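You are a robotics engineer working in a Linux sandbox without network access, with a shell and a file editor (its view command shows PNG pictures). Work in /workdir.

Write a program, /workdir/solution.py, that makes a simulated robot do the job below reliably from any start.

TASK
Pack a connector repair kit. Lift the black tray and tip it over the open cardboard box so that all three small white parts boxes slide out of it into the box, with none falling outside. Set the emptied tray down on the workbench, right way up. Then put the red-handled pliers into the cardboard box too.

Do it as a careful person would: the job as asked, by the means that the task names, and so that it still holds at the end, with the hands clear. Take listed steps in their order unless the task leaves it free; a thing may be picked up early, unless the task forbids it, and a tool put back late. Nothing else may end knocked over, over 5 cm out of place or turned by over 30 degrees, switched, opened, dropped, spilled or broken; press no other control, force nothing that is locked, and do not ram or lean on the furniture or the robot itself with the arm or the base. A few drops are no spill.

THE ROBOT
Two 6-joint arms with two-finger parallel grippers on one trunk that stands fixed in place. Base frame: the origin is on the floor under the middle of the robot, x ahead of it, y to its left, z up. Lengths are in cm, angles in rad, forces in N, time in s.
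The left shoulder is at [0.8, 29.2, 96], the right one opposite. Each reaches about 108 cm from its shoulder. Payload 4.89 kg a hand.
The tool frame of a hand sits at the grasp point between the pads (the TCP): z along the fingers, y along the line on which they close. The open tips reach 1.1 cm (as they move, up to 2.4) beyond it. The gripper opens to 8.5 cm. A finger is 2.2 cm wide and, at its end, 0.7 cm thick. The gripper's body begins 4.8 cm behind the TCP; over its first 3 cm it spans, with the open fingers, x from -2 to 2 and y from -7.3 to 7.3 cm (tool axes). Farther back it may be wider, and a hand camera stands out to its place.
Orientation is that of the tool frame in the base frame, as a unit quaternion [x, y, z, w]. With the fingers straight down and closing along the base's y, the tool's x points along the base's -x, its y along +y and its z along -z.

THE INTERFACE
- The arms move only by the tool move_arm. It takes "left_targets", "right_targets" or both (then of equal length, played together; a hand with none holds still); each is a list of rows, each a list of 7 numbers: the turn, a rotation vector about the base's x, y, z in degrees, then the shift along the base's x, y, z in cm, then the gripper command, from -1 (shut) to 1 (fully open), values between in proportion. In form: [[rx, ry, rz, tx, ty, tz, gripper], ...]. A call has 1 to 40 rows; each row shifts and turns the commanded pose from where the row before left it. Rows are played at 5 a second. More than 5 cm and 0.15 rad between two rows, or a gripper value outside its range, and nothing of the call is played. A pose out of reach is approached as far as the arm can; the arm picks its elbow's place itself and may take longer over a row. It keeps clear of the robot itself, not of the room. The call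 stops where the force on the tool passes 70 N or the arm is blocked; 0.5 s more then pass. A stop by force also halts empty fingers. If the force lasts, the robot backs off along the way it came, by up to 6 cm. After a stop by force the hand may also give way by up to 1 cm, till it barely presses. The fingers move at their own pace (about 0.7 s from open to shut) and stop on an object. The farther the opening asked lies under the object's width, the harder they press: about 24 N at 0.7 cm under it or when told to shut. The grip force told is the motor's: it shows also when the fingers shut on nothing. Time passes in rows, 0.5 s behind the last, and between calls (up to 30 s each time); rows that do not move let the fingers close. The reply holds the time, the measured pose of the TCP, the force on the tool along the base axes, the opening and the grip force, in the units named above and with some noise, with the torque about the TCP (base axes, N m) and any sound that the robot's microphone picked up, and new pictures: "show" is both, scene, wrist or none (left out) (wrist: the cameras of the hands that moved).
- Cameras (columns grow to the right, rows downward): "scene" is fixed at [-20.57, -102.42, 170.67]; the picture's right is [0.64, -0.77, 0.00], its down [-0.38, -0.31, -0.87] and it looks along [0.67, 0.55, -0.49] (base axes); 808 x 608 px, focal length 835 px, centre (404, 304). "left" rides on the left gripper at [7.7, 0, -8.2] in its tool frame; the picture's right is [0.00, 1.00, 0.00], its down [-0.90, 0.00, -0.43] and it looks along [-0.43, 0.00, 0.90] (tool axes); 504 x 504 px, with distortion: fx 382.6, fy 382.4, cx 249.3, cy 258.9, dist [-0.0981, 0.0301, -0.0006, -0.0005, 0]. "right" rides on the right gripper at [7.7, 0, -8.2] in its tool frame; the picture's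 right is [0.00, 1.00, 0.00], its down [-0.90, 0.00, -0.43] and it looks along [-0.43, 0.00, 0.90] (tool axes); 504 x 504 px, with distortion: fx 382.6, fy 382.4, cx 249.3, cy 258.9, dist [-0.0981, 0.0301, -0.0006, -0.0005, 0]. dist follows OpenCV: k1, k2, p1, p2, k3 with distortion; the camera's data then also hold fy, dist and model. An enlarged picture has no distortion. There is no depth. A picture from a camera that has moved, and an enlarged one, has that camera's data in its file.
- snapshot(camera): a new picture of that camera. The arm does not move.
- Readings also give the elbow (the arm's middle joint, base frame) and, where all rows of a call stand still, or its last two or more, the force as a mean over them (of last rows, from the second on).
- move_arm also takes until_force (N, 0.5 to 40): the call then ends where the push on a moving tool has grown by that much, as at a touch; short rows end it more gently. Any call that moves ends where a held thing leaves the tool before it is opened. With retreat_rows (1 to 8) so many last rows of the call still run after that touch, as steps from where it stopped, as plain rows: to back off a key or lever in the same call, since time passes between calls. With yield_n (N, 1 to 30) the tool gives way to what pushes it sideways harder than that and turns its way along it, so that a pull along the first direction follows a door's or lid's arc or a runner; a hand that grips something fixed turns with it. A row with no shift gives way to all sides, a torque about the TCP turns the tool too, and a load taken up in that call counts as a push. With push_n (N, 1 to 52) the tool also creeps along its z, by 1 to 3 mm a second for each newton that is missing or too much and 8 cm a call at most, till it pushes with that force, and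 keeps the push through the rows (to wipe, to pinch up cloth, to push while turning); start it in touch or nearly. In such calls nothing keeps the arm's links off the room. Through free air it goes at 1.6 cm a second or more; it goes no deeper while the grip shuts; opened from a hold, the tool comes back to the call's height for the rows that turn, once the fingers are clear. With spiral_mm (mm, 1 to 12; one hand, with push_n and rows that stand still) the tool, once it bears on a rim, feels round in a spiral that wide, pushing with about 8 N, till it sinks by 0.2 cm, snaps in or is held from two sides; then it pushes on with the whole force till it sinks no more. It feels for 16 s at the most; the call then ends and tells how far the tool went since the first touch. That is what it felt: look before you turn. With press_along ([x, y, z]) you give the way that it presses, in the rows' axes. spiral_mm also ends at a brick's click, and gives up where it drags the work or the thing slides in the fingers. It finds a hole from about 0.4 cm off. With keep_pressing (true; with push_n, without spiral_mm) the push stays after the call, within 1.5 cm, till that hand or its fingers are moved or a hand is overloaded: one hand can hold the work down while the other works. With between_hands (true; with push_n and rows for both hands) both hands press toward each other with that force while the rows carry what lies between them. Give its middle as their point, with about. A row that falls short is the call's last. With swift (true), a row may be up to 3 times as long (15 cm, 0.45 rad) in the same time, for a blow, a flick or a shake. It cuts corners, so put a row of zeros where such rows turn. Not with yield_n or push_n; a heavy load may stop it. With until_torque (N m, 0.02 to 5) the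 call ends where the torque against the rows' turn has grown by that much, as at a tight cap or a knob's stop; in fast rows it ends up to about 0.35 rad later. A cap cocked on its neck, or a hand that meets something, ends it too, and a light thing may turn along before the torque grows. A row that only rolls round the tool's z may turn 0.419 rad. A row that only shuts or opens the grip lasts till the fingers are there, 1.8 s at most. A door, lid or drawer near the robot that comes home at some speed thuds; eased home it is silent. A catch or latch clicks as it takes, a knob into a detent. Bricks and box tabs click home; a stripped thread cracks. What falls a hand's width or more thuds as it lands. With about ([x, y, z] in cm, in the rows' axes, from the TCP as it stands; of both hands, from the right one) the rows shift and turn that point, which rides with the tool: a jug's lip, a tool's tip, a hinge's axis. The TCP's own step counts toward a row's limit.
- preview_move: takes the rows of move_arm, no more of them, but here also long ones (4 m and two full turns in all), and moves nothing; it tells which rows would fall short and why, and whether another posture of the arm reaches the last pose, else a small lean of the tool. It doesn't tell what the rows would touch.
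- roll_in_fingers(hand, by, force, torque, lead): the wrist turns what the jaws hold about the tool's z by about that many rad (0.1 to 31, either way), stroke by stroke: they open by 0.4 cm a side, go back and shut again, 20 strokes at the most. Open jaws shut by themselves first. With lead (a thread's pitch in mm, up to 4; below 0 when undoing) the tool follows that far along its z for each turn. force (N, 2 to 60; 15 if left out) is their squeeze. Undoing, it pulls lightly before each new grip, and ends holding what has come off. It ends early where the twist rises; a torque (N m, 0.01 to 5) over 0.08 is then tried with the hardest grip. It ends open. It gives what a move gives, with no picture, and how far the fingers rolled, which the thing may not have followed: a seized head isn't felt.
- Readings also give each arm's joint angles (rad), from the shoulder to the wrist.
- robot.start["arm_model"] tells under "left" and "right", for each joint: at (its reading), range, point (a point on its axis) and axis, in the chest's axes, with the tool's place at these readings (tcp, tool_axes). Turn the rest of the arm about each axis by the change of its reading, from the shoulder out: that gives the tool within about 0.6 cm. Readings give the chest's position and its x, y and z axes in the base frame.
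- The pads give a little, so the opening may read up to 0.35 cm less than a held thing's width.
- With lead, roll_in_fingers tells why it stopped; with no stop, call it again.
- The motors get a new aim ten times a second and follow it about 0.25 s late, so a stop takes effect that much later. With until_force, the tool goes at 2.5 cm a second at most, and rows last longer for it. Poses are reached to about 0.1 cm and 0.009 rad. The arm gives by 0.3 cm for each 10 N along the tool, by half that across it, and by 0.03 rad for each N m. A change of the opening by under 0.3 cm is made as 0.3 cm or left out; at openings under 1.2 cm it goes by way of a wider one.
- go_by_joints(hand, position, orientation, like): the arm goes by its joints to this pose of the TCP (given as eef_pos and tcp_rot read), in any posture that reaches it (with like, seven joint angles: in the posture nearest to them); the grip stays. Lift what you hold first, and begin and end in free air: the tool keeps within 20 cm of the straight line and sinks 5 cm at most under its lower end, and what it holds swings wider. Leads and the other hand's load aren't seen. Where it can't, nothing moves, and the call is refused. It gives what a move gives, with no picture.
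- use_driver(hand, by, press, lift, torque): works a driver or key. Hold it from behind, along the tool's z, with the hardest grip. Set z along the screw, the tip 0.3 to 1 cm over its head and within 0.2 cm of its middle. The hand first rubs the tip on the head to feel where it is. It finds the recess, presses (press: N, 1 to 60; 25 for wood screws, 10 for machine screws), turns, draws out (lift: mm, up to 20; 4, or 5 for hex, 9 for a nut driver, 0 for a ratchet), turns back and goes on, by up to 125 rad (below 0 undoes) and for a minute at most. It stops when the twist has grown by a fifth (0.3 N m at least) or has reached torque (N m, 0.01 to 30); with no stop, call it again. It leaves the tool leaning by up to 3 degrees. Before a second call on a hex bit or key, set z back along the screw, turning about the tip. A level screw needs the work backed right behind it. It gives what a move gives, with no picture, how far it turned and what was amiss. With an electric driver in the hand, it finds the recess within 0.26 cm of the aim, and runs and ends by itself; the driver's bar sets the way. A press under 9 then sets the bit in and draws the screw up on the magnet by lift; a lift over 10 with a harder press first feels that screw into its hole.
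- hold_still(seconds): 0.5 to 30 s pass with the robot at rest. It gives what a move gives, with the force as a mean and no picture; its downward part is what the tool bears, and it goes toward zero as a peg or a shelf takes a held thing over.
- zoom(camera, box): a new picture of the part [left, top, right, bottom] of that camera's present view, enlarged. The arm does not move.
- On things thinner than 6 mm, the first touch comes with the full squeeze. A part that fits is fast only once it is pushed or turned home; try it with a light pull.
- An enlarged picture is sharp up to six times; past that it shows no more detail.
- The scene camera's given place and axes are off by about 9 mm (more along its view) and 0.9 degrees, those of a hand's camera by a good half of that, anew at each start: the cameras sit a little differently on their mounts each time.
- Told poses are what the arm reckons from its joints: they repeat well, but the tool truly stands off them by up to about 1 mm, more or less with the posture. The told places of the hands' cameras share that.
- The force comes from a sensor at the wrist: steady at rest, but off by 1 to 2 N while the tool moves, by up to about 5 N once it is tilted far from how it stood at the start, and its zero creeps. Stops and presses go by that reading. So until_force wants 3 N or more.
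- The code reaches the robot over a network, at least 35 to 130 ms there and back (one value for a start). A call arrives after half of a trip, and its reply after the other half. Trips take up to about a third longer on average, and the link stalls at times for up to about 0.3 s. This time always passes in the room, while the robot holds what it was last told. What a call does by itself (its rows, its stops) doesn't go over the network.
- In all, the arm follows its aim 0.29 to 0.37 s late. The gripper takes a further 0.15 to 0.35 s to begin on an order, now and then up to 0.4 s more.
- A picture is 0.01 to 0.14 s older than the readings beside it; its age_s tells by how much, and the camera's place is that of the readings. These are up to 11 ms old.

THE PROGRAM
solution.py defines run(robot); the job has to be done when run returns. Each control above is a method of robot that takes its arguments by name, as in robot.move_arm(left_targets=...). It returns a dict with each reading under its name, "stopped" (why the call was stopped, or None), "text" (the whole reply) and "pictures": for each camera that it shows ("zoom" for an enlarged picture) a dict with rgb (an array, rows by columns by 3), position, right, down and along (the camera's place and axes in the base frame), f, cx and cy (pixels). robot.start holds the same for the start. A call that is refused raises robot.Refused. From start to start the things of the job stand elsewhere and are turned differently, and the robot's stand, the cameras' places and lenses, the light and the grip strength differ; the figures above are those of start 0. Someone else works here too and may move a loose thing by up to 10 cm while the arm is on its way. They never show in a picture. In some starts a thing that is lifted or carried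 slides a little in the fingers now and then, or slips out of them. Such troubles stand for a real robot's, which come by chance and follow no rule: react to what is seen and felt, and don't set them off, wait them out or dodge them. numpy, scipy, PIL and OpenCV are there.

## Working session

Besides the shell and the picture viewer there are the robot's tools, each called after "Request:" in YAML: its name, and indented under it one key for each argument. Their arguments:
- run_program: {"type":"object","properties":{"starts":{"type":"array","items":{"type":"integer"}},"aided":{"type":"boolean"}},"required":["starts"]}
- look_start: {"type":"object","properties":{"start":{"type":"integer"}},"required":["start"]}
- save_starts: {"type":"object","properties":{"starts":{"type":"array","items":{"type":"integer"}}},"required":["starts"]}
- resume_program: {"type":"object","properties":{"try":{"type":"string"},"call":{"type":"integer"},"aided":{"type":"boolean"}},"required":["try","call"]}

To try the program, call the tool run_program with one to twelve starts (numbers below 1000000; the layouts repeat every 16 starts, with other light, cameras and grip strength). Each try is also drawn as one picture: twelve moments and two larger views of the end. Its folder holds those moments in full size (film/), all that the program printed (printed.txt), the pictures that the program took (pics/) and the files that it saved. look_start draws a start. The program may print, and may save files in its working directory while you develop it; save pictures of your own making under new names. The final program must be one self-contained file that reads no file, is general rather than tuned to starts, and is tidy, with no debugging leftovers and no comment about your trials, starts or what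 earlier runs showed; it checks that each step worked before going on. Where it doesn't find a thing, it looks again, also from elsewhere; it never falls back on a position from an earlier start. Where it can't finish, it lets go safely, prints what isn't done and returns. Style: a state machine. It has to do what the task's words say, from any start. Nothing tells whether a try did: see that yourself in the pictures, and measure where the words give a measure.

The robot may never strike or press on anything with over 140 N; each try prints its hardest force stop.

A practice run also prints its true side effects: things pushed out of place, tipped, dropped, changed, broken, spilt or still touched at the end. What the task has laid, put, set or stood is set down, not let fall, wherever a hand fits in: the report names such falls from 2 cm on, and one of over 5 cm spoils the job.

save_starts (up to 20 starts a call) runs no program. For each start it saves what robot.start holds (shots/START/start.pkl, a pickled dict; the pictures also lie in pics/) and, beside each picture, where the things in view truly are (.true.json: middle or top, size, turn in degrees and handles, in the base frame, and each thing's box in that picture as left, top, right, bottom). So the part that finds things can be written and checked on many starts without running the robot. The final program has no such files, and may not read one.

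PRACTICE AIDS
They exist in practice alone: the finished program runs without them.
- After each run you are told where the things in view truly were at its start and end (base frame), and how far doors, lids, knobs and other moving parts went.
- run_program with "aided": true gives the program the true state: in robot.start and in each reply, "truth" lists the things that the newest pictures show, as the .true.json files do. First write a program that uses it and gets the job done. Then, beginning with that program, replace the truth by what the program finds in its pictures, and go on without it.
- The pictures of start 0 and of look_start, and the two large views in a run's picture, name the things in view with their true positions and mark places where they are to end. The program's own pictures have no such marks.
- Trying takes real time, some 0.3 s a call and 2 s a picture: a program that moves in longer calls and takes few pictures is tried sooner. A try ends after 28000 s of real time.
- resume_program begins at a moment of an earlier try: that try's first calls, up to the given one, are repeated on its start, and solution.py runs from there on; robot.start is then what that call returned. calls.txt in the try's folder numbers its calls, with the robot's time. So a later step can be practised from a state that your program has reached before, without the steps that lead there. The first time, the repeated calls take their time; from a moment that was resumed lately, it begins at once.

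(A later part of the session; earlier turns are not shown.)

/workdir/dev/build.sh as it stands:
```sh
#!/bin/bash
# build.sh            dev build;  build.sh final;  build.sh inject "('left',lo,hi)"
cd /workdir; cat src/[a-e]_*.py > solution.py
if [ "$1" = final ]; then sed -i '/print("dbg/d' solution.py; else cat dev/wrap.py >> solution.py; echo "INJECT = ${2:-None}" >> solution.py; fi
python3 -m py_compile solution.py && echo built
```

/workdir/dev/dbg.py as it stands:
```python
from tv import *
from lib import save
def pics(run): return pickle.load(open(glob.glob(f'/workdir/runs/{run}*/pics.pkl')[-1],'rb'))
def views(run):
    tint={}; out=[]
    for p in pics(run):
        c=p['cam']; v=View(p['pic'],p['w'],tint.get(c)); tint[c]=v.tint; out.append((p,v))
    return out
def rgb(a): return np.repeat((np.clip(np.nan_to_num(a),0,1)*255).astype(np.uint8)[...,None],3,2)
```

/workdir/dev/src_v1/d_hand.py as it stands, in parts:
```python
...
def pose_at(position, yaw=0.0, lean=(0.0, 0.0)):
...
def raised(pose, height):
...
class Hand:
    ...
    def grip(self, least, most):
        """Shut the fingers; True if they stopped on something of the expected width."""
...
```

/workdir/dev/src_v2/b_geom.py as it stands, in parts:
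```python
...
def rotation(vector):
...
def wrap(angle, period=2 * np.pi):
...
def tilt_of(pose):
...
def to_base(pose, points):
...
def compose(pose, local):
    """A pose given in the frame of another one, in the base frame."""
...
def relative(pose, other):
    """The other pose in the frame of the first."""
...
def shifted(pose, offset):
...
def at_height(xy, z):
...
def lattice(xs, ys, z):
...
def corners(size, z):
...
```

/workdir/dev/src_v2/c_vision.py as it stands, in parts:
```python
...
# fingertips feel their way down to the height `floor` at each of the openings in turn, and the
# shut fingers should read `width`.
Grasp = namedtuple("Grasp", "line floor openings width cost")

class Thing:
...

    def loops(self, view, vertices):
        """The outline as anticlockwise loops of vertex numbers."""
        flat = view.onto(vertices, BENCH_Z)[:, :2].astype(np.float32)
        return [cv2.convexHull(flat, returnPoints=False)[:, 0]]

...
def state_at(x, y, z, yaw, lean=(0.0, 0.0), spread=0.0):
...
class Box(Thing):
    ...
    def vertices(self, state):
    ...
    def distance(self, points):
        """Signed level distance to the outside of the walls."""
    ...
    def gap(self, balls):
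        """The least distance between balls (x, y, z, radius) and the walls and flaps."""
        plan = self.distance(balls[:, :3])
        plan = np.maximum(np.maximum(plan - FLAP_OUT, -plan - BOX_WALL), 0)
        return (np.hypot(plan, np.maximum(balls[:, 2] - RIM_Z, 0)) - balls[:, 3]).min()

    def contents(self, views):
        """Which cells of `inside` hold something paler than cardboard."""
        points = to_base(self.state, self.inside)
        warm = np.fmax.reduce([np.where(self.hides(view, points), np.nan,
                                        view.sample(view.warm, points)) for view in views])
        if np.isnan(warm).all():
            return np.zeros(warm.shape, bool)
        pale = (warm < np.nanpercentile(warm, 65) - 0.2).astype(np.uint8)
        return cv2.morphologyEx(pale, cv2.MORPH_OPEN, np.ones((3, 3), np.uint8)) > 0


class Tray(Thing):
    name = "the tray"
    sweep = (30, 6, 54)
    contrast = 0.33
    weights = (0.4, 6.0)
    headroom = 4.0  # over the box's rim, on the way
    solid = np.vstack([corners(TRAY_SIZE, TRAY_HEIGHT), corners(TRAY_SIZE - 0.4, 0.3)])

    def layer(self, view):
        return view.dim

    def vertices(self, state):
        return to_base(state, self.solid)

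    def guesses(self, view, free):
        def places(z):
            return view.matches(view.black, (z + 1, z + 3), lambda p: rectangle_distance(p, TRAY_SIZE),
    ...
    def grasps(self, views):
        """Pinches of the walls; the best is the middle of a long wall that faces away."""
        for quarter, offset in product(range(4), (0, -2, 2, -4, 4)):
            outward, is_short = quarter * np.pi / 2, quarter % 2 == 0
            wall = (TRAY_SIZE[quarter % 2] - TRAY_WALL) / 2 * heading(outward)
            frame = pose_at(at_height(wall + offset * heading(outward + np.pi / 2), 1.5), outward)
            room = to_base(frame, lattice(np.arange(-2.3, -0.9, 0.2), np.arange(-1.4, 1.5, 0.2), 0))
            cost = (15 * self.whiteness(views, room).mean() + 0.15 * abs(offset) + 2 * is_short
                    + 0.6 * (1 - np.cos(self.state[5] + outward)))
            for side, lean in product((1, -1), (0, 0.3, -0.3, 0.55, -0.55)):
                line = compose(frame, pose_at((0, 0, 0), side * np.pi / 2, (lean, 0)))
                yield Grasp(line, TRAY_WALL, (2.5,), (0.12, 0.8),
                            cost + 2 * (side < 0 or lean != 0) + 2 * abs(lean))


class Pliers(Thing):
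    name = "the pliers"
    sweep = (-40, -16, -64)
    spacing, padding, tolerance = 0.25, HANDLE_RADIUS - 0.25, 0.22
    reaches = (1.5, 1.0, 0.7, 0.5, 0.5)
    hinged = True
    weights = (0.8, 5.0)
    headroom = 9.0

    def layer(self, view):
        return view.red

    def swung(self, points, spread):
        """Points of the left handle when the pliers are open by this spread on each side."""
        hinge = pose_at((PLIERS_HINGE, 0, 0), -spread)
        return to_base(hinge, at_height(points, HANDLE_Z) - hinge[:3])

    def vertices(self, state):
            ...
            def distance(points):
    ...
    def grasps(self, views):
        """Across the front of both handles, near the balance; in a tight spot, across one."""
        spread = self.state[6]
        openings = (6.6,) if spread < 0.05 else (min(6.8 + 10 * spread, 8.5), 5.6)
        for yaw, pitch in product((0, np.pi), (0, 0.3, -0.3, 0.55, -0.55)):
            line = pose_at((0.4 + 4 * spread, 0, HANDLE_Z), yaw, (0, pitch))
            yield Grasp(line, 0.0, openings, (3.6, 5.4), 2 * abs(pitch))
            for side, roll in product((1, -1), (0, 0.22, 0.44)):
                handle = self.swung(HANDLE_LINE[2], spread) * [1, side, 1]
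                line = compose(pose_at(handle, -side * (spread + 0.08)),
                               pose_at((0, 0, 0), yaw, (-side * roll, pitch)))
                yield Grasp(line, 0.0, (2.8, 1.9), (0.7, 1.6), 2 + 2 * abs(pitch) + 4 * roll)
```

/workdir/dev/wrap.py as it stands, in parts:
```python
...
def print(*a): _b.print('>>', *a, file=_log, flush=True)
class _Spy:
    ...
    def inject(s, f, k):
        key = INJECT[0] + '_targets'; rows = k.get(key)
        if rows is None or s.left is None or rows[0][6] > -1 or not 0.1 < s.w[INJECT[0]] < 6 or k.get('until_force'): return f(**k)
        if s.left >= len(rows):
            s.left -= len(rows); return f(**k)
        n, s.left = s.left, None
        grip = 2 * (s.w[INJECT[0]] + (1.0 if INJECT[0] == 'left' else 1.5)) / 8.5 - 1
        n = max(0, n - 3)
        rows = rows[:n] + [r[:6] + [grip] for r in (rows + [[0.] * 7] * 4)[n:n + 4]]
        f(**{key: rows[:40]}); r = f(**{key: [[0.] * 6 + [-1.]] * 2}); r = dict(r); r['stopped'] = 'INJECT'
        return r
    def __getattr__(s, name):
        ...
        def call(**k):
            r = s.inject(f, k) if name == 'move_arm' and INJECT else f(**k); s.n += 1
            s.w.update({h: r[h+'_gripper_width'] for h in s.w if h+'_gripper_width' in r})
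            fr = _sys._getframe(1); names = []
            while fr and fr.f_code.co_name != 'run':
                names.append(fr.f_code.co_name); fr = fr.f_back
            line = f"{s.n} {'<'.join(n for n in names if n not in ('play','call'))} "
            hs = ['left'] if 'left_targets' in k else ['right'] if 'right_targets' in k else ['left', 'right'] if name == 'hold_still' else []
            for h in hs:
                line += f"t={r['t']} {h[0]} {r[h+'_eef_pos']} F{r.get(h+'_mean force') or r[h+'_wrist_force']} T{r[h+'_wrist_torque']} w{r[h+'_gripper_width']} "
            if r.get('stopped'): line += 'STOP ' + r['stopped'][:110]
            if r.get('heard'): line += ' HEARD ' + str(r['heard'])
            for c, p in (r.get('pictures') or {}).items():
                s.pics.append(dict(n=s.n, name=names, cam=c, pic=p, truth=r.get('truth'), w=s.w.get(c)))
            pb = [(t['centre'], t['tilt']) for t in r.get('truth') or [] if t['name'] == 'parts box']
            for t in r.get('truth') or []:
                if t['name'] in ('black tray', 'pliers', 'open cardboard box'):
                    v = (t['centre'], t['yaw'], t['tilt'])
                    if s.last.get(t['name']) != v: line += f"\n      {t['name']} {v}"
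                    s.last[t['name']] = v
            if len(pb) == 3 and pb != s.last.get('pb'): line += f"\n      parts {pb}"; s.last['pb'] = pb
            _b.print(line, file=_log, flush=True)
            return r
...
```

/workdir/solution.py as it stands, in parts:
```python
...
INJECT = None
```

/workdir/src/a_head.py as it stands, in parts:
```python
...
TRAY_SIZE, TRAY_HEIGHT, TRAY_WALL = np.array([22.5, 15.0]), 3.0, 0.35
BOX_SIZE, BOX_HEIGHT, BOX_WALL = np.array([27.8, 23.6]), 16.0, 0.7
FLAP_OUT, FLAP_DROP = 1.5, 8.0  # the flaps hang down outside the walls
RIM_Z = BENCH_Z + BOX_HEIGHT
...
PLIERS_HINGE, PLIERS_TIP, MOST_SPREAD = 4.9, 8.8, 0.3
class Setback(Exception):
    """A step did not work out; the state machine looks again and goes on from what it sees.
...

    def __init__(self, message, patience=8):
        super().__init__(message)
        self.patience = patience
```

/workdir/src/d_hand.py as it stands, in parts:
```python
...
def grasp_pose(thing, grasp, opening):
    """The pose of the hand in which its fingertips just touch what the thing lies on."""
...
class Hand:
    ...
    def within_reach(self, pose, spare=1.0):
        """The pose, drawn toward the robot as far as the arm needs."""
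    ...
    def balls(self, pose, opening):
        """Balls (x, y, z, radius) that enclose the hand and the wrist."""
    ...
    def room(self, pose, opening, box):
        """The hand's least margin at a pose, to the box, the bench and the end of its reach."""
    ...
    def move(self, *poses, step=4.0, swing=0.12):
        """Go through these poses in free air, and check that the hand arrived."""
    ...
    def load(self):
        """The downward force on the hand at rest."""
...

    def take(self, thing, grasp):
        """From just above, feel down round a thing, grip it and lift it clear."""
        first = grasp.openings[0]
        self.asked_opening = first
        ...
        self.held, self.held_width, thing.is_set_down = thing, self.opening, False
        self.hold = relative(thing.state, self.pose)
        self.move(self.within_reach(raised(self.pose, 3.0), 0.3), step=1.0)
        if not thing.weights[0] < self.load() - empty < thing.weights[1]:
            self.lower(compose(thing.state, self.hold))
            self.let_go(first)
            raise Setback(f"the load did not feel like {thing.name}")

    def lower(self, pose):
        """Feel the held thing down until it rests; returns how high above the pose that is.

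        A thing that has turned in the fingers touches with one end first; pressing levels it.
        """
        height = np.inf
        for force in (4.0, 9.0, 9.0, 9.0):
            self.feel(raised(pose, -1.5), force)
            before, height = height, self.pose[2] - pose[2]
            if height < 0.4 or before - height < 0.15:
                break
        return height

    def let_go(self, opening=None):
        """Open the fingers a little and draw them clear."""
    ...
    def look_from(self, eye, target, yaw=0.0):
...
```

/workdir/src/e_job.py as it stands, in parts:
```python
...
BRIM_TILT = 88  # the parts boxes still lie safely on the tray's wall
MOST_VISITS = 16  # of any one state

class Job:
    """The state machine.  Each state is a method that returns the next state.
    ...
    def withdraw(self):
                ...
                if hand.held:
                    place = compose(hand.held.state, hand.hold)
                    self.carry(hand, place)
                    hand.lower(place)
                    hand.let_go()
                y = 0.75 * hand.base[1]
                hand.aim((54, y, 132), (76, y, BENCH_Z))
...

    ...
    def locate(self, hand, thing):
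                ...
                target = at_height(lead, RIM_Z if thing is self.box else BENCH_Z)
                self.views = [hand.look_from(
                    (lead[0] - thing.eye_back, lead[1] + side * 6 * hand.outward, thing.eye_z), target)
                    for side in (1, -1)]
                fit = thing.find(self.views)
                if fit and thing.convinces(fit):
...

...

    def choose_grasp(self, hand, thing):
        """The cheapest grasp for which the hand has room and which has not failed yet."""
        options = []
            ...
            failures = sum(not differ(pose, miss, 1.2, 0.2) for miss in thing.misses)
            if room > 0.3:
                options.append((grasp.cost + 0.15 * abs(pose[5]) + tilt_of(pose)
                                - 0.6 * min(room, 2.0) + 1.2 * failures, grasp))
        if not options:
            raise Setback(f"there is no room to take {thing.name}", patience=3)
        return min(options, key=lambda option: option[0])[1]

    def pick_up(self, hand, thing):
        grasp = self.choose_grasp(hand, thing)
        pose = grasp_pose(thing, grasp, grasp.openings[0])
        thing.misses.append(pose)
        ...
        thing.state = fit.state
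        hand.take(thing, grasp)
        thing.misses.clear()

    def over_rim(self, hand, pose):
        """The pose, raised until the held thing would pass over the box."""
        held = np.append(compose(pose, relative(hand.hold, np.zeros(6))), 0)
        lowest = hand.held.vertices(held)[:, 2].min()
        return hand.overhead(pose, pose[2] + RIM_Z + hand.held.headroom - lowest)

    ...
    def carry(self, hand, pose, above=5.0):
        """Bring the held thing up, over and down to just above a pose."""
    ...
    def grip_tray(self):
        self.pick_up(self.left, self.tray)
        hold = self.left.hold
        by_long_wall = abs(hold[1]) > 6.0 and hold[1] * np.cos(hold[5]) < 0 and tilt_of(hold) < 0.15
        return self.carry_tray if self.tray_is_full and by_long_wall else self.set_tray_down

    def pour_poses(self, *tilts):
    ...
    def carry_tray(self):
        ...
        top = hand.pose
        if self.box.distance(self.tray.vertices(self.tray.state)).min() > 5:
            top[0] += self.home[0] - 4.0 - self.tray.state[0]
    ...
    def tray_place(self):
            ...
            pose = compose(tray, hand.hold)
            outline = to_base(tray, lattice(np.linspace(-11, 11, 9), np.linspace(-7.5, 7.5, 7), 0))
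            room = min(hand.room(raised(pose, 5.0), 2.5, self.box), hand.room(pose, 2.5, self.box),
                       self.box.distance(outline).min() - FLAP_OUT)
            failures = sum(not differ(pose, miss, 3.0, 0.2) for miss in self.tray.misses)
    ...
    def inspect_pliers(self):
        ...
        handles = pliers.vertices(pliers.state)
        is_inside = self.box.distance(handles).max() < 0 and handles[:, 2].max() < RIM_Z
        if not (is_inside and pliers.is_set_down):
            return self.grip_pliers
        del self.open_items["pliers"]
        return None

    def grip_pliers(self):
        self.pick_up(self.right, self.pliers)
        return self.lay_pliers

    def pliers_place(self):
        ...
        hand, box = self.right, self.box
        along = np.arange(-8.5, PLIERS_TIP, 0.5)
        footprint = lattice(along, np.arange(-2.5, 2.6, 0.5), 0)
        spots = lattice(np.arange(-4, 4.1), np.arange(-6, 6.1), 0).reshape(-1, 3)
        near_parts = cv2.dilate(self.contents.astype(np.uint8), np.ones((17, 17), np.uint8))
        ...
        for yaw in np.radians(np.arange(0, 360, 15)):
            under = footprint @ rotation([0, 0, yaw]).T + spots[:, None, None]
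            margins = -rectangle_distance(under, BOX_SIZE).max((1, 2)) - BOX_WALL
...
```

View /workdir/runs/016_start42/film.png

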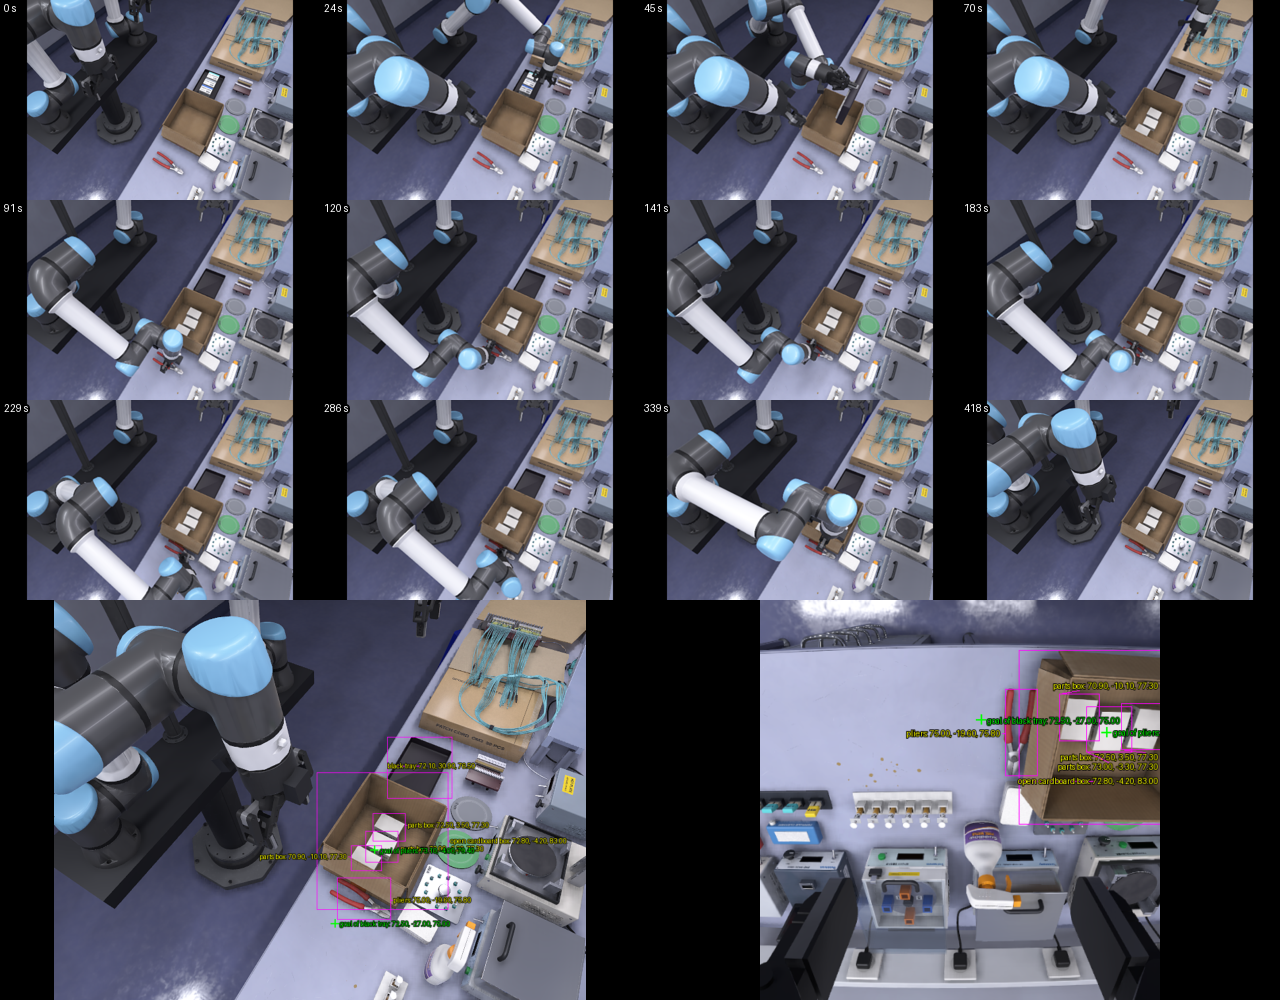

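```bash
cd /workdir; python3 - <<'EOF'
def sub(p,*pairs):
    s=open(p).read()
    for a,b in pairs:
        assert s.count(a)==1,(p,a,s.count(a))
        s=s.replace(a,b)
    open(p,'w').write(s)
sub('src/c_vision.py',
('''# shut fingers should read `width`.
Grasp = namedtuple("Grasp", "line floor openings width cost")''',
'''# shut fingers should read `width`.  A grasp that is not firm only serves to shift the thing.
Grasp = namedtuple("Grasp", "line floor openings width is_firm cost")'''),
('''    def loops(self, view, vertices):
        """The outline as''','''    def extent(self, pose=None):
        """Points all over the thing's underside, at this pose or where it was last seen."""
        return to_base(self.state if pose is None else pose, self.footprint)

    def loops(self, view, vertices):
        """The outline as'''),
('''        plan = self.distance(balls[:, :3])
        plan = np.maximum(np.maximum(plan - FLAP_OUT, -plan - BOX_WALL), 0)
''','''        plan = self.distance(balls[:, :3])
        flap = np.interp(balls[:, 2], (RIM_Z - FLAP_DROP, RIM_Z), (FLAP_OUT, BOX_WALL))
        plan = np.maximum(np.maximum(plan - flap, -plan - BOX_WALL), 0)
'''),
('''    def contents(self, views):''','''    def way_out(self, points, margin):
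        """The shift along the bench that takes something beside the box this far from its walls."""
        middle = points.reshape(-1, 3).mean(0)
        step = np.array([0, 0.5 * np.sign(middle[1] - self.state[1]), 0])
        shift = np.zeros(3)
        while self.distance(middle) > 0 and self.distance(points + shift).min() < margin:
            shift += step if step.any() else [0, 0.5, 0]
        return shift

    def contents(self, views):'''),
('''    solid = np.vstack([corners(TRAY_SIZE, TRAY_HEIGHT), corners(TRAY_SIZE - 0.4, 0.3)])
''','''    solid = np.vstack([corners(TRAY_SIZE, TRAY_HEIGHT), corners(TRAY_SIZE - 0.4, 0.3)])
    footprint = lattice(*np.linspace(-TRAY_SIZE / 2, TRAY_SIZE / 2, 15).T, 0)
'''),
('''                yield Grasp(line, TRAY_WALL, (2.5,), (0.12, 0.8),
                            cost + 2 * (side < 0 or lean != 0) + 2 * abs(lean))''',
'''                is_firm = not is_short and side > 0 and lean == 0
                yield Grasp(line, TRAY_WALL, (2.5,), (0.12, 0.8), is_firm,
                            cost + 2 * (not is_firm) + 2 * abs(lean))'''),
('''+ 0.15 * abs(offset) + 2 * is_short
''','''+ 0.15 * abs(offset) + 0.5 * is_short
'''),
('''    headroom = 9.0
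''','''    headroom = 9.0
    footprint = lattice(np.arange(-8.5, PLIERS_TIP, 0.5), np.arange(-2.5, 2.6, 0.5), 0)
'''),
('''(3.6, 5.4), 2 * abs(pitch))''','''(3.6, 5.4), True, 2 * abs(pitch))'''),
('''product((1, -1), (0, 0.22, 0.44)):''','''product((1, -1), (0, 0.2, 0.33, 0.44, 0.53)):'''),
('''(0.7, 1.6), 2 + 2 * abs(pitch) + 4 * roll)''','''(0.7, 1.6), False, 2 + 2 * abs(pitch) + 4 * roll)'''),
)
sub('src/d_hand.py',
('''    def take(self, thing, grasp):
        """From just above, feel down round a thing, grip it and lift it clear."""''',
'''    def grip(self, thing, grasp):
        """From just above, feel down round a thing and grip it; returns the load before the grip."""'''),
('''        self.hold = relative(thing.state, self.pose)
        self.move(self.within_reach(raised(self.pose, 3.0), 0.3), step=1.0)
        if not thing.weights[0] < self.load() - empty < thing.weights[1]:
            self.lower(compose(thing.state, self.hold))
            self.let_go(first)
            raise Setback(f"the load did not feel like {thing.name}")
''','''        self.hold = relative(thing.state, self.pose)
        return empty

    def take(self, thing, grasp, aside):
        """Grip a thing, draw it aside, lift it a little and weigh it."""
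        empty = self.grip(thing, grasp)
        if aside.any():
            self.move(self.within_reach(shifted(self.pose, aside + [0, 0, 0.3]), 0.3), step=1.0)
            thing.state[:3] += aside
        self.move(self.within_reach(raised(self.pose, 3.0), 0.3), step=1.0)
        if not thing.weights[0] < self.load() - empty < thing.weights[1]:
            self.put_back()
            raise Setback(f"the load did not feel like {thing.name}")

    def put_back(self):
        """Set the held thing down where it was lifted."""
        self.lower(compose(self.held.state, self.hold))
        self.let_go()
'''),
)
sub('src/e_job.py',
('''                    place = compose(hand.held.state, hand.hold)
                    self.carry(hand, place)
                    hand.lower(place)
                    hand.let_go()
''','''                    self.carry(hand, compose(hand.held.state, hand.hold))
                    hand.put_back()
'''),
('''                self.views = [hand.look_from(
                    (lead[0] - thing.eye_back, lead[1] + side * 6 * hand.outward, thing.eye_z), target)
                    for side in (1, -1)]
''','''                eye = at_height(lead - [thing.eye_back, 0, 0], thing.eye_z)
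                if thing.box:
                    eye += thing.box.way_out(lead, 16.0)
                self.views = [hand.look_from(eye + [0, side * 6 * hand.outward, 0], target)
                              for side in (1, -1)]
'''),
('''    def pick_up(self, hand, thing):
''','''    def pick_up(self, hand, thing):
        """Take a thing, first drawing it out from under the box's flaps; True if the hold is firm."""
'''),
('''        hand.take(thing, grasp)
        thing.misses.clear()
''','''        hand.take(thing, grasp, self.box.way_out(thing.extent(), 3.5 if grasp.is_firm else 7.5))
        thing.misses.clear()
        return grasp.is_firm
'''),
('''        held = np.append(compose(pose, relative(hand.hold, np.zeros(6))), 0)
        lowest = hand.held.vertices(held)[:, 2].min()
''','''        lowest = hand.held.extent(compose(pose, relative(hand.hold, np.zeros(6))))[..., 2].min()
'''),
('''        self.pick_up(self.left, self.tray)
        hold = self.left.hold
        by_long_wall = abs(hold[1]) > 6.0 and hold[1] * np.cos(hold[5]) < 0 and tilt_of(hold) < 0.15
        return self.carry_tray if self.tray_is_full and by_long_wall else self.set_tray_down
''','''        is_firm = self.pick_up(self.left, self.tray)
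        return self.carry_tray if self.tray_is_full and is_firm else self.set_tray_down
'''),
('''self.box.distance(self.tray.vertices(self.tray.state)).min() > 5:''','''self.box.distance(self.tray.extent()).min() > 3:'''),
('''            outline = to_base(tray, lattice(np.linspace(-11, 11, 9), np.linspace(-7.5, 7.5, 7), 0))
''',''),
('''self.box.distance(outline).min() - FLAP_OUT)''','''self.box.distance(self.tray.extent(tray)).min() - FLAP_OUT)'''),
('''        is_inside = self.box.distance(handles).max() < 0 and handles[:, 2].max() < RIM_Z
        if not (is_inside and pliers.is_set_down):
            return self.grip_pliers
        del self.open_items["pliers"]
        return None

    def grip_pliers(self):
        self.pick_up(self.right, self.pliers)
        return self.lay_pliers
''','''        if self.box.distance(handles).max() > 0.5 or handles[:, 2].max() > RIM_Z:
            return self.grip_pliers
        if not pliers.is_set_down and not pliers.misses and any(
                grasp.is_firm for grasp in self.open_grasps(self.right, pliers)[:1]):
            return self.grip_pliers  # they fell in, and can be laid properly
        del self.open_items["pliers"]
        return None

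    def grip_pliers(self):
        if self.pick_up(self.right, self.pliers):
            return self.lay_pliers
        self.right.put_back()
        return self.inspect_pliers
'''),
('''    def choose_grasp(self, hand, thing):
        """The cheapest grasp for which the hand has room and which has not failed yet."""''',
'''    def open_grasps(self, hand, thing):
        """The grasps for which the hand has room; the easiest that has not failed comes first."""'''),
('''        if not options:
            raise Setback(f"there is no room to take {thing.name}", patience=3)
        return min(options, key=lambda option: option[0])[1]
''','''        return [grasp for _, grasp in sorted(options, key=lambda option: option[0])]
'''),
('''        grasp = self.choose_grasp(hand, thing)
''','''        grasp = next(iter(self.open_grasps(hand, thing)), None)
        if grasp is None:
            raise Setback(f"there is no room to take {thing.name}", patience=3)
'''),
('''            if room > 0.3:
                options''','''            if room > 0.0:
                options'''),
('''        along = np.arange(-8.5, PLIERS_TIP, 0.5)
        footprint = lattice(along, np.arange(-2.5, 2.6, 0.5), 0)
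''','''        along = self.pliers.footprint[:, 0, 0]
'''),
('''under = footprint @ rotation([0, 0, yaw]).T + spots''','''under = self.pliers.extent(pose_at((0, 0, 0), yaw)) + spots'''),
)
sub('src/c_vision.py',
('''        step = np.array([0, 0.5 * np.sign(middle[1] - self.state[1]), 0])
''',''),
('''            shift += step if step.any() else [0, 0.5, 0]
''','''            shift[1] += np.copysign(0.5, middle[1] - self.state[1])
'''))
sub('src/a_head.py',('patience=8','patience=12'))
EOF
sed -i 's/MOST_VISITS = 16/MOST_VISITS = 24/' src/e_job.py
dev/build.sh; cd dev; cat > t3.py <<'EOF'
from tv import *
class R: pass
st=pickle.load(open('/workdir/shots/10/start.pkl','rb')); r=R(); r.start=st; r.Refused=KeyError
J=Job(r); J.box.state=state_at(73.7,-5.2,75,-np.pi/2); wall=-5.2-13.9
for yaw in (0,20,45,70,90,135,160,180,-20,-45,-90,-135):
  for gap in (0.1,1.5,3):
    p=J.pliers; p.state=state_at(75,-30,75,np.radians(yaw))
    pts=np.vstack([p.vertices(p.state)+[0,0.4,0],to_base(p.state,[[8.8,0,0]])]); p.state[1]+=wall-gap-pts[:,1].max()
    t=time.time(); g=J.open_grasps(J.right,p)
    if not g: print(yaw,gap,'NONE'); continue
    pose=grasp_pose(p,g[0],g[0].openings[0])
    if gap!=1.5: print(yaw,gap,len(g),g[0].is_firm,pose,'room %.1f'%J.right.room(pose,g[0].openings[0],J.box),J.box.way_out(p.extent(),3.5 if g[0].is_firm else 7.5)[1],'%.2fs'%(time.time()-t))
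EOF
python3 t3.py
```

```text
built
0 0.1 12 False [ 73.08 -24.76  77.95   0.44   0.04   0.08] room 0.7 -7.5 0.09s
0 3 20 False [ 73.03 -27.03  77.7    0.2    0.02   0.08] room 1.3 -4.5 0.09s
20 0.1 13 False [ 74.05 -25.29  77.85   0.3    0.14   0.43] room 0.8 -10.0 0.09s
20 3 22 False [ 73.76 -27.55  77.37  -0.     0.     0.43] room 0.8 -7.0 0.09s
45 0.1 41 True [ 75.03 -25.4   76.97   0.21  -0.21   0.79] room 0.5 -5.0 0.11s
45 3 63 True [ 75.28 -28.04  76.72  -0.     0.     0.79] room 1.8 -2.5 0.11s
70 0.1 58 True [ 75.14 -27.09  76.72  -0.     0.     1.22] room 2.6 -4.0 0.11s
70 3 75 True [ 75.14 -29.99  76.72  -0.     0.     1.22] room 5.5 -1.5 0.11s
90 0.1 62 True [ 75.   -27.6   76.72  -0.     0.     1.57] room 3.1 -3.5 0.11s
90 3 76 True [ 75.   -30.5   76.72  -0.     0.     1.57] room 6.0 -0.5 0.11s
135 0.1 42 True [ 74.97 -25.4   76.97   0.21   0.21   2.36] room 0.5 -5.0 0.11s
135 3 61 True [ 74.72 -28.04  76.72  -0.     0.     2.36] room 1.8 -2.5 0.12s
160 0.1 13 False [ 75.95 -25.29  77.85   0.3   -0.14  -0.43] room 0.8 -10.0 0.08s
160 3 23 False [ 76.24 -27.55  77.37  -0.     0.    -0.43] room 0.8 -7.0 0.08s
180 0.1 12 False [ 76.92 -24.76  77.95   0.44  -0.04  -0.08] room 0.7 -7.5 0.08s
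180 3 20 False [ 76.97 -27.03  77.7    0.2   -0.02  -0.08] room 1.3 -4.5 0.08s
-20 0.1 18 False [ 72.29 -26.18  77.85   0.32  -0.09  -0.27] room 1.6 -7.5 0.08s
-20 3 27 True [ 75.38 -27.46  76.72  -0.     0.    -0.35] room 0.1 -1.0 0.08s
-45 0.1 42 True [ 75.28 -27.05  76.72  -0.     0.     2.36] room 0.8 -4.0 0.12s
-45 3 64 True [ 75.28 -29.95  76.72  -0.     0.     2.36] room 3.7 -1.0 0.12s
-90 0.1 44 True [ 75.   -27.85  76.72  -0.     0.     1.57] room 3.3 -4.0 0.12s
-90 3 56 True [ 75.   -30.75  76.72  -0.     0.     1.57] room 6.2 -1.0 0.12s
-135 0.1 42 True [ 74.72 -27.05  76.72  -0.     0.     0.79] room 0.8 -4.0 0.12s
-135 3 60 True [ 74.72 -29.95  76.72  -0.     0.     0.79] room 3.7 -1.0 0.12s
```

```bash
cd /workdir; python3 - <<'EOF'
def sub(p,*pairs):
    s=open(p).read()
    for a,b in pairs:
        assert s.count(a)==1,(p,a,s.count(a))
        s=s.replace(a,b)
    open(p,'w').write(s)
sub('src/e_job.py',("- 0.6 * min(room, 2.0) + 1.2 * failures","- 3 * np.tanh(room / 1.2) + 1.2 * failures"))
sub('src/c_vision.py',("2 + 2 * abs(pitch) + 4 * roll)","2 + 2 * abs(pitch) + 12 * roll ** 2)"))
sub('dev/wrap.py',("""        if s.left >= len(rows):
            s.left -= len(rows); return f(**k)
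        n, s.left = s.left, None
""","""        if len(INJECT) > 3:
            ys = s.pos[INJECT[0]][1] + np.cumsum([r[4] for r in rows])
            near = np.abs(ys - s.last['open cardboard box'][0][1]) - 13.9 < s.left
            if not near.any() or s.pos[INJECT[0]][2] < 79: return f(**k)
            n, s.left = int(near.argmax()) + 1, None
            rows = rows[:n] + [[0.] * 6 + [-1.]] * 6; n += 4
        elif s.left >= len(rows):
            s.left -= len(rows); return f(**k)
        else: n, s.left = s.left, None
"""),
("""            s.w.update(""","""            s.pos = {h: r.get(h + '_eef_pos') for h in s.w} if 'left_eef_pos' in r else s.pos
            s.w.update("""))
EOF
dev/build.sh inject "('right',-2,6,'y')"
```

```text
built
```

Request:
run_program:
  starts: [42,45,48,49,50,51,52,53]
  aided: true

```text
start 42: the program ran to its end; ended at 180 s after 107 calls; force stops 0; side effects: none; picture: runs/017_start42/film.png
truly, at the start (base frame, cm): black tray middle [72.0, 30.0, 76.5], turned -90.0 degrees; open cardboard box middle [73.7, -5.2, 83.0], turned -90.0 degrees; parts box middle [72.0, 36.5, 77.1], turned 0.0 degrees; parts box middle [72.0, 30.0, 77.1], turned 0.0 degrees; parts box middle [72.0, 23.5, 77.1], turned 0.0 degrees; workbench top [72.5, -27.0, 75.0], turned -90.0 degrees; pliers middle [72.7, -30.9, 75.8], turned -4.0 degrees
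truly, at the end (base frame, cm): black tray middle [72.0, 30.7, 76.5], turned -90.0 degrees; open cardboard box middle [73.7, -5.2, 83.0], turned -90.0 degrees; parts box middle [74.1, 3.2, 77.3], turned -174.0 degrees; parts box middle [73.7, -3.4, 77.3], turned -178.0 degrees; parts box middle [71.8, -10.3, 77.3], turned 176.0 degrees; workbench top [72.5, -27.0, 75.0], turned -90.0 degrees; pliers middle [72.5, -4.9, 79.9], turned -86.0 degrees
truly, parts that move: water spray bottle trigger turns from 0 (shut) to 20 (open) degrees: -0 at the start, -0 to -0 on the way, -0 at the end; ferrule polisher power switch turns from 0 (shut) to 48 (open) degrees: -0 at the start, -0 to -0 on the way, -0 at the end; ferrule polisher start button slides from 0 (shut) to 3 (open) mm: -0 at the start, -0 to -0 on the way, -0 at the end; ferrule polisher time dial turns from 0 (shut) to 160 (open) degrees: 0 at the start, 0 to 0 on the way, 0 at the end; temperature controller heat dial turns from 0 (shut) to 240 (open) degrees: 80 at the start, 80 to 80 on the way, 80 at the end; temperature controller heater switch turns from 0 (shut) to 48 (open) degrees: -0 at the start, -0 to -0 on the way, -0 at the end; temperature controller power switch turns from 0 (shut) to 48 (open) degrees: -0 at the start, -0 to -0 on the way, -0 at the end; polisher platen turns from 0 (shut) to 360 (open) degrees: -0 at the start, -0 to -0 on the way, -0 at the end

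start 45: the program ran to its end; ended at 166 s after 94 calls; force stops 0; side effects: none; picture: runs/017_start45/film.png
truly, at the start (base frame, cm): black tray middle [72.0, 35.0, 76.5], turned -90.0 degrees; open cardboard box middle [73.7, -0.2, 83.0], turned -90.0 degrees; parts box middle [72.0, 41.5, 77.1], turned 0.0 degrees; parts box middle [72.0, 35.0, 77.1], turned 0.0 degrees; parts box middle [72.0, 28.5, 77.1], turned 0.0 degrees; workbench top [72.5, -22.0, 75.0], turned -90.0 degrees; pliers middle [80.9, -46.5, 75.8], turned 98.0 degrees
truly, at the end (base frame, cm): black tray middle [72.8, 34.0, 76.5], turned -90.0 degrees; open cardboard box middle [72.8, -0.2, 83.0], turned -88.0 degrees; parts box middle [70.9, 5.5, 77.3], turned -175.0 degrees; parts box middle [73.1, -1.6, 77.3], turned 170.0 degrees; parts box middle [71.2, -8.3, 77.3], turned -166.0 degrees; workbench top [72.5, -22.0, 75.0], turned -90.0 degrees; pliers middle [71.7, 0.9, 79.8], turned 92.0 degrees
truly, parts that move: water spray bottle trigger turns from 0 (shut) to 20 (open) degrees: -0 at the start, -0 to -0 on the way, -0 at the end; ferrule polisher power switch turns from 0 (shut) to 48 (open) degrees: -0 at the start, -0 to -0 on the way, -0 at the end; temperature controller heat dial turns from 0 (shut) to 240 (open) degrees: 80 at the start, 80 to 80 on the way, 80 at the end; ferrule polisher start button slides from 0 (shut) to 3 (open) mm: -0 at the start, -0 to -0 on the way, -0 at the end; ferrule polisher time dial turns from 0 (shut) to 160 (open) degrees: 0 at the start, 0 to 0 on the way, 0 at the end; polisher platen turns from 0 (shut) to 360 (open) degrees: -0 at the start, -0 to -0 on the way, -0 at the end; temperature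 controller heater switch turns from 0 (shut) to 48 (open) degrees: -0 at the start, -0 to -0 on the way, -0 at the end; temperature controller power switch turns from 0 (shut) to 48 (open) degrees: -0 at the start, -0 to -0 on the way, -0 at the end

start 48: the program ran to its end; ended at 211 s after 124 calls; force stops 0; side effects: none; picture: runs/017_start48/film.png
truly, at the start (base frame, cm): black tray middle [77.0, 30.0, 76.5], turned -90.0 degrees; open cardboard box middle [78.7, -5.2, 83.0], turned -90.0 degrees; parts box middle [77.0, 36.5, 77.1], turned 0.0 degrees; parts box middle [77.0, 30.0, 77.1], turned 0.0 degrees; parts box middle [77.0, 23.5, 77.1], turned 0.0 degrees; workbench top [77.5, -27.0, 75.0], turned -90.0 degrees; pliers middle [82.4, -56.9, 75.8], turned -135.0 degrees
truly, at the end (base frame, cm): black tray middle [77.4, 29.3, 76.5], turned -90.0 degrees; open cardboard box middle [78.7, -5.2, 83.0], turned -90.0 degrees; parts box middle [77.1, -1.7, 77.3], turned -172.0 degrees; parts box middle [77.4, -7.8, 77.3], turned -173.0 degrees; parts box middle [75.2, -13.8, 77.3], turned 177.0 degrees; workbench top [77.5, -27.0, 75.0], turned -90.0 degrees; pliers middle [75.8, -7.0, 79.9], turned 90.0 degrees
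truly, parts that move: water spray bottle trigger turns from 0 (shut) to 20 (open) degrees: -0 at the start, -0 to -0 on the way, -0 at the end; ferrule polisher power switch turns from 0 (shut) to 48 (open) degrees: -0 at the start, -0 to -0 on the way, -0 at the end; ferrule polisher start button slides from 0 (shut) to 3 (open) mm: -0 at the start, -0 to -0 on the way, -0 at the end; ferrule polisher time dial turns from 0 (shut) to 160 (open) degrees: 0 at the start, 0 to 0 on the way, 0 at the end; temperature controller heat dial turns from 0 (shut) to 240 (open) degrees: 80 at the start, 80 to 80 on the way, 80 at the end; temperature controller heater switch turns from 0 (shut) to 48 (open) degrees: -0 at the start, -0 to -0 on the way, -0 at the end; temperature controller power switch turns from 0 (shut) to 48 (open) degrees: -0 at the start, -0 to -0 on the way, -0 at the end; polisher platen turns from 0 (shut) to 360 (open) degrees: -0 at the start, -0 to -0 on the way, -0 at the end

start 49: the program ran to its end; ended at 178 s after 103 calls; force stops 0; side effects: none; picture: runs/017_start49/film.png
truly, at the start (base frame, cm): black tray middle [82.0, 30.0, 76.5], turned -90.0 degrees; open cardboard box middle [83.7, -5.2, 83.0], turned -90.0 degrees; parts box middle [82.0, 36.5, 77.1], turned 0.0 degrees; parts box middle [82.0, 30.0, 77.1], turned 0.0 degrees; parts box middle [82.0, 23.5, 77.1], turned 0.0 degrees; workbench top [82.5, -27.0, 75.0], turned -90.0 degrees; pliers middle [81.9, -31.7, 75.8], turned 74.0 degrees
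truly, at the end (base frame, cm): black tray middle [82.0, 29.1, 76.5], turned -90.0 degrees; open cardboard box middle [84.5, -5.8, 83.0], turned -92.0 degrees; parts box middle [82.2, -0.6, 77.3], turned -177.0 degrees; parts box middle [80.9, -6.8, 77.3], turned 174.0 degrees; parts box middle [79.8, -12.9, 77.3], turned 174.0 degrees; workbench top [82.5, -27.0, 75.0], turned -90.0 degrees; pliers middle [83.8, -5.5, 79.9], turned -63.0 degrees
truly, parts that move: ferrule polisher power switch turns from 0 (shut) to 48 (open) degrees: -0 at the start, -0 to -0 on the way, -0 at the end; ferrule polisher start button slides from 0 (shut) to 3 (open) mm: -0 at the start, -0 to -0 on the way, -0 at the end; temperature controller heat dial turns from 0 (shut) to 240 (open) degrees: 80 at the start, 80 to 80 on the way, 80 at the end; temperature controller heater switch turns from 0 (shut) to 48 (open) degrees: -0 at the start, -0 to -0 on the way, -0 at the end; temperature controller power switch turns from 0 (shut) to 48 (open) degrees: -0 at the start, -0 to -0 on the way, -0 at the end; ferrule polisher time dial turns from 0 (shut) to 160 (open) degrees: 0 at the start, 0 to 0 on the way, 0 at the end; polisher platen turns from 0 (shut) to 360 (open) degrees: -0 at the start, -0 to -0 on the way, -0 at the end; water spray bottle trigger turns from 0 (shut) to 20 (open) degrees: -0 at the start, -0 to -0 on the way, -0 at the end

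start 50: the program ran to its end; ended at 123 s after 70 calls; force stops 0; side effects: pliers was dropped, not set down; pliers was let fall 21 cm into its place; picture: runs/017_start50/film.png
truly, at the start (base frame, cm): black tray middle [77.0, 25.0, 76.5], turned -90.0 degrees; open cardboard box middle [78.7, -10.2, 83.0], turned -90.0 degrees; parts box middle [77.0, 31.5, 77.1], turned 0.0 degrees; parts box middle [77.0, 25.0, 77.1], turned 0.0 degrees; parts box middle [77.0, 18.5, 77.1], turned 0.0 degrees; workbench top [77.5, -32.0, 75.0], turned -90.0 degrees; pliers middle [81.4, -54.6, 75.8], turned 65.0 degrees
truly, at the end (base frame, cm): black tray middle [77.1, 25.6, 76.5], turned -90.0 degrees; open cardboard box middle [78.5, -10.7, 83.0], turned -90.0 degrees; parts box middle [76.5, -1.3, 77.3], turned 170.0 degrees; parts box middle [79.7, -9.0, 77.3], turned 159.0 degrees; parts box middle [75.3, -16.2, 77.3], turned -173.0 degrees; workbench top [77.5, -32.0, 75.0], turned -90.0 degrees; pliers middle [76.7, -17.3, 79.9], turned -32.0 degrees
truly, parts that move: water spray bottle trigger turns from 0 (shut) to 20 (open) degrees: -0 at the start, -0 to -0 on the way, -0 at the end; ferrule polisher power switch turns from 0 (shut) to 48 (open) degrees: -0 at the start, -0 to -0 on the way, -0 at the end; ferrule polisher start button slides from 0 (shut) to 3 (open) mm: -0 at the start, -0 to -0 on the way, -0 at the end; ferrule polisher time dial turns from 0 (shut) to 160 (open) degrees: 0 at the start, 0 to 0 on the way, 0 at the end; temperature controller heat dial turns from 0 (shut) to 240 (open) degrees: 80 at the start, 80 to 80 on the way, 80 at the end; temperature controller heater switch turns from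 0 (shut) to 48 (open) degrees: -0 at the start, -0 to -0 on the way, -0 at the end; temperature controller power switch turns from 0 (shut) to 48 (open) degrees: -0 at the start, -0 to -0 on the way, -0 at the end; polisher platen turns from 0 (shut) to 360 (open) degrees: -0 at the start, -0 to -0 on the way, -0 at the end

start 51: the program ran to its end; ended at 165 s after 92 calls; force stops 0; side effects: none; picture: runs/017_start51/film.png
truly, at the start (base frame, cm): black tray middle [77.0, 30.0, 76.5], turned -90.0 degrees; open cardboard box middle [78.7, -5.2, 83.0], turned -90.0 degrees; parts box middle [77.0, 36.5, 77.1], turned 0.0 degrees; parts box middle [77.0, 30.0, 77.1], turned 0.0 degrees; parts box middle [77.0, 23.5, 77.1], turned 0.0 degrees; workbench top [77.5, -27.0, 75.0], turned -90.0 degrees; pliers middle [68.0, -52.0, 75.8], turned 114.0 degrees
truly, at the end (base frame, cm): black tray middle [77.3, 29.9, 76.5], turned -89.0 degrees; open cardboard box middle [78.8, -5.3, 83.0], turned -90.0 degrees; parts box middle [75.8, 0.2, 77.3], turned 176.0 degrees; parts box middle [77.1, -5.8, 77.3], turned 170.0 degrees; parts box middle [77.4, -14.9, 77.3], turned 173.0 degrees; workbench top [77.5, -27.0, 75.0], turned -90.0 degrees; pliers middle [78.8, -6.6, 79.9], turned -89.0 degrees
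truly, parts that move: ferrule polisher power switch turns from 0 (shut) to 48 (open) degrees: -0 at the start, -0 to -0 on the way, -0 at the end; temperature controller heat dial turns from 0 (shut) to 240 (open) degrees: 80 at the start, 80 to 80 on the way, 80 at the end; ferrule polisher start button slides from 0 (shut) to 3 (open) mm: -0 at the start, -0 to -0 on the way, -0 at the end; ferrule polisher time dial turns from 0 (shut) to 160 (open) degrees: 0 at the start, 0 to 0 on the way, 0 at the end; temperature controller heater switch turns from 0 (shut) to 48 (open) degrees: -0 at the start, -0 to -0 on the way, -0 at the end; temperature controller power switch turns from 0 (shut) to 48 (open) degrees: -0 at the start, -0 to -0 on the way, -0 at the end; polisher platen turns from 0 (shut) to 360 (open) degrees: -0 at the start, -0 to -0 on the way, -0 at the end; water spray bottle trigger turns from 0 (shut) to 20 (open) degrees: -0 at the start, -0 to -0 on the way, -0 at the end

start 52: the program ran to its end; ended at 190 s after 110 calls; force stops 0; side effects: pliers was dropped, not set down; pliers was let fall 14 cm into its place; picture: runs/017_start52/film.png
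truly, at the start (base frame, cm): black tray middle [72.0, 30.0, 76.5], turned -90.0 degrees; open cardboard box middle [73.7, -5.2, 83.0], turned -90.0 degrees; parts box middle [72.0, 36.5, 77.1], turned 0.0 degrees; parts box middle [72.0, 30.0, 77.1], turned 0.0 degrees; parts box middle [72.0, 23.5, 77.1], turned 0.0 degrees; workbench top [72.5, -27.0, 75.0], turned -90.0 degrees; pliers middle [77.2, -33.8, 75.8], turned -60.0 degrees
truly, at the end (base frame, cm): black tray middle [72.0, 31.0, 76.5], turned -89.0 degrees; open cardboard box middle [72.7, -4.8, 83.0], turned -93.0 degrees; parts box middle [71.8, 0.3, 77.3], turned -179.0 degrees; parts box middle [72.2, -8.1, 77.3], turned -164.0 degrees; parts box middle [73.6, -15.0, 79.3], turned -159.0 degrees; workbench top [72.5, -27.0, 75.0], turned -90.0 degrees; pliers middle [72.9, -15.7, 86.8], turned -63.0 degrees
truly, parts that move: water spray bottle trigger turns from 0 (shut) to 20 (open) degrees: -0 at the start, -0 to -0 on the way, -0 at the end; ferrule polisher power switch turns from 0 (shut) to 48 (open) degrees: -0 at the start, -0 to -0 on the way, -0 at the end; ferrule polisher start button slides from 0 (shut) to 3 (open) mm: -0 at the start, -0 to -0 on the way, -0 at the end; temperature controller heat dial turns from 0 (shut) to 240 (open) degrees: 80 at the start, 80 to 80 on the way, 80 at the end; temperature controller heater switch turns from 0 (shut) to 48 (open) degrees: -0 at the start, -0 to -0 on the way, -0 at the end; temperature controller power switch turns from 0 (shut) to 48 (open) degrees: -0 at the start, -0 to -0 on the way, -0 at the end; ferrule polisher time dial turns from 0 (shut) to 160 (open) degrees: 0 at the start, 0 to 0 on the way, 0 at the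 end; polisher platen turns from 0 (shut) to 360 (open) degrees: -0 at the start, -0 to -0 on the way, -0 at the end

start 53: the program ran to its end; ended at 159 s after 92 calls; force stops 0; side effects: none; picture: runs/017_start53/film.png
truly, at the start (base frame, cm): black tray middle [77.0, 25.0, 76.5], turned -90.0 degrees; open cardboard box middle [78.7, -10.2, 83.0], turned -90.0 degrees; parts box middle [77.0, 31.5, 77.1], turned 0.0 degrees; parts box middle [77.0, 25.0, 77.1], turned 0.0 degrees; parts box middle [77.0, 18.5, 77.1], turned 0.0 degrees; workbench top [77.5, -32.0, 75.0], turned -90.0 degrees; pliers middle [85.8, -32.9, 75.8], turned 171.0 degrees
truly, at the end (base frame, cm): black tray middle [77.5, 25.4, 76.5], turned -90.0 degrees; open cardboard box middle [78.5, -9.3, 83.0], turned -90.0 degrees; parts box middle [75.9, -1.2, 77.3], turned 168.0 degrees; parts box middle [77.4, -8.8, 77.3], turned -172.0 degrees; parts box middle [75.5, -15.3, 77.3], turned 178.0 degrees; workbench top [77.5, -32.0, 75.0], turned -90.0 degrees; pliers middle [76.6, -10.4, 79.9], turned -90.0 degrees
truly, parts that move: water spray bottle trigger turns from 0 (shut) to 20 (open) degrees: -0 at the start, -0 to -0 on the way, -0 at the end; ferrule polisher power switch turns from 0 (shut) to 48 (open) degrees: -0 at the start, -0 to -0 on the way, -0 at the end; temperature controller heat dial turns from 0 (shut) to 240 (open) degrees: 80 at the start, 80 to 80 on the way, 80 at the end; ferrule polisher start button slides from 0 (shut) to 3 (open) mm: -0 at the start, -0 to -0 on the way, -0 at the end; ferrule polisher time dial turns from 0 (shut) to 160 (open) degrees: 0 at the start, 0 to 0 on the way, 0 at the end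; polisher platen turns from 0 (shut) to 360 (open) degrees: -0 at the start, -0 to -0 on the way, -0 at the end; temperature controller heater switch turns from 0 (shut) to 48 (open) degrees: -0 at the start, -0 to -0 on the way, -0 at the end; temperature controller power switch turns from 0 (shut) to 48 (open) degrees: -0 at the start, -0 to -0 on the way, -0 at the end
```

```bash
cd /workdir; python3 dev/sum.py 017 | cut -c1-130 | sed -E 's/ F\[.*//' | grep -v cardboard | awk '{k=$0; sub(/^ *[0-9]+ >>/,"",k); if(k!=p) print; p=k}'; cd dev; cat > t4.py <<'EOF'
from dbg import *
ims=[]
for run in sys.argv[1:]:
    P=pickle.load(open(f'/workdir/runs/{run}/pics.pkl','rb'))
    ims+=[cv2.resize(p['pic']['rgb'],(380,380),interpolation=cv2.INTER_AREA) for p in P[-2:]]
cv2.imwrite('/tmp/a.png',np.hstack(ims)[...,::-1])
EOF
python3 t4.py 017_start50 017_start52
```

```text
== 017_start42 in box 3.3348 touch 3.57999
   53 >> grip_pliers: a close look did not show the pliers in the same place
   72 move<lay_pliers t=121.4 r [72.4, -38.01, 95.54]
      pliers ([77.2, -43.4, 75.8], -16.0, 1)
   74 >> lay_pliers: the pliers slipped out of the fingers
== 017_start45 in box 3.0666 touch 3.44072
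   62 move<lay_pliers t=107.4 r [80.27, -46.12, 94.9]
      pliers ([73.9, -47.4, 75.8], 83.0, 179)
   64 >> lay_pliers: the pliers slipped out of the fingers
== 017_start48 in box 3.4303 touch 3.64999
   63 move<lay_pliers t=109.7 r [79.12, -27.35, 102.46]
      pliers ([87.8, -33.4, 75.8], -131.0, 179)
   65 >> lay_pliers: the pliers slipped out of the fingers
   81 move<take<pick_up<grip_pliers t=135.2 r [86.81, -32.98, 80.3]
      pliers ([87.7, -33.3, 75.8], -125.0, 179)
   84 >> grip_pliers: the pliers slipped out of the fingers
   91 >> grip_pliers: a close look did not show the pliers in the same place
== 017_start49 in box 3.2409 touch 3.59000
   52 >> grip_pliers: a close look did not show the pliers in the same place
   71 move<lay_pliers t=122.2 r [80.43, -22.83, 102.38]
      pliers ([82.4, -25.8, 75.8], -138.0, 179)
   73 >> lay_pliers: the pliers slipped out of the fingers
== 017_start50 in box 3.3196
   61 move<lay_pliers t=109.2 r [77.85, -21.17, 102.37]
      pliers ([76.7, -17.3, 79.9], -32.0, 179)
   63 >> lay_pliers: the pliers slipped out of the fingers
== 017_start51 in box 3.1363 touch 3.59999
   61 move<lay_pliers t=110.6 r [75.4, -17.62, 102.48]
      pliers ([84.6, -33.6, 75.8], -51.0, 179)
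   63 >> lay_pliers: the pliers slipped out of the fingers
== 017_start52 in box 2.6636
   61 move<lay_pliers t=109.0 r [74.12, -18.23, 102.61]
      pliers ([72.9, -15.7, 86.8], -63.0, 65)
   63 >> lay_pliers: the pliers slipped out of the fingers
   85 >> inspect_pliers: found no sign of the pliers
== 017_start53 in box 3.1772 touch 3.30977
   61 move<lay_pliers t=106.4 r [82.28, -24.73, 102.4]
      pliers ([86.2, -45.2, 75.8], -106.0, 1)
   63 >> lay_pliers: the pliers slipped out of the fingers
```

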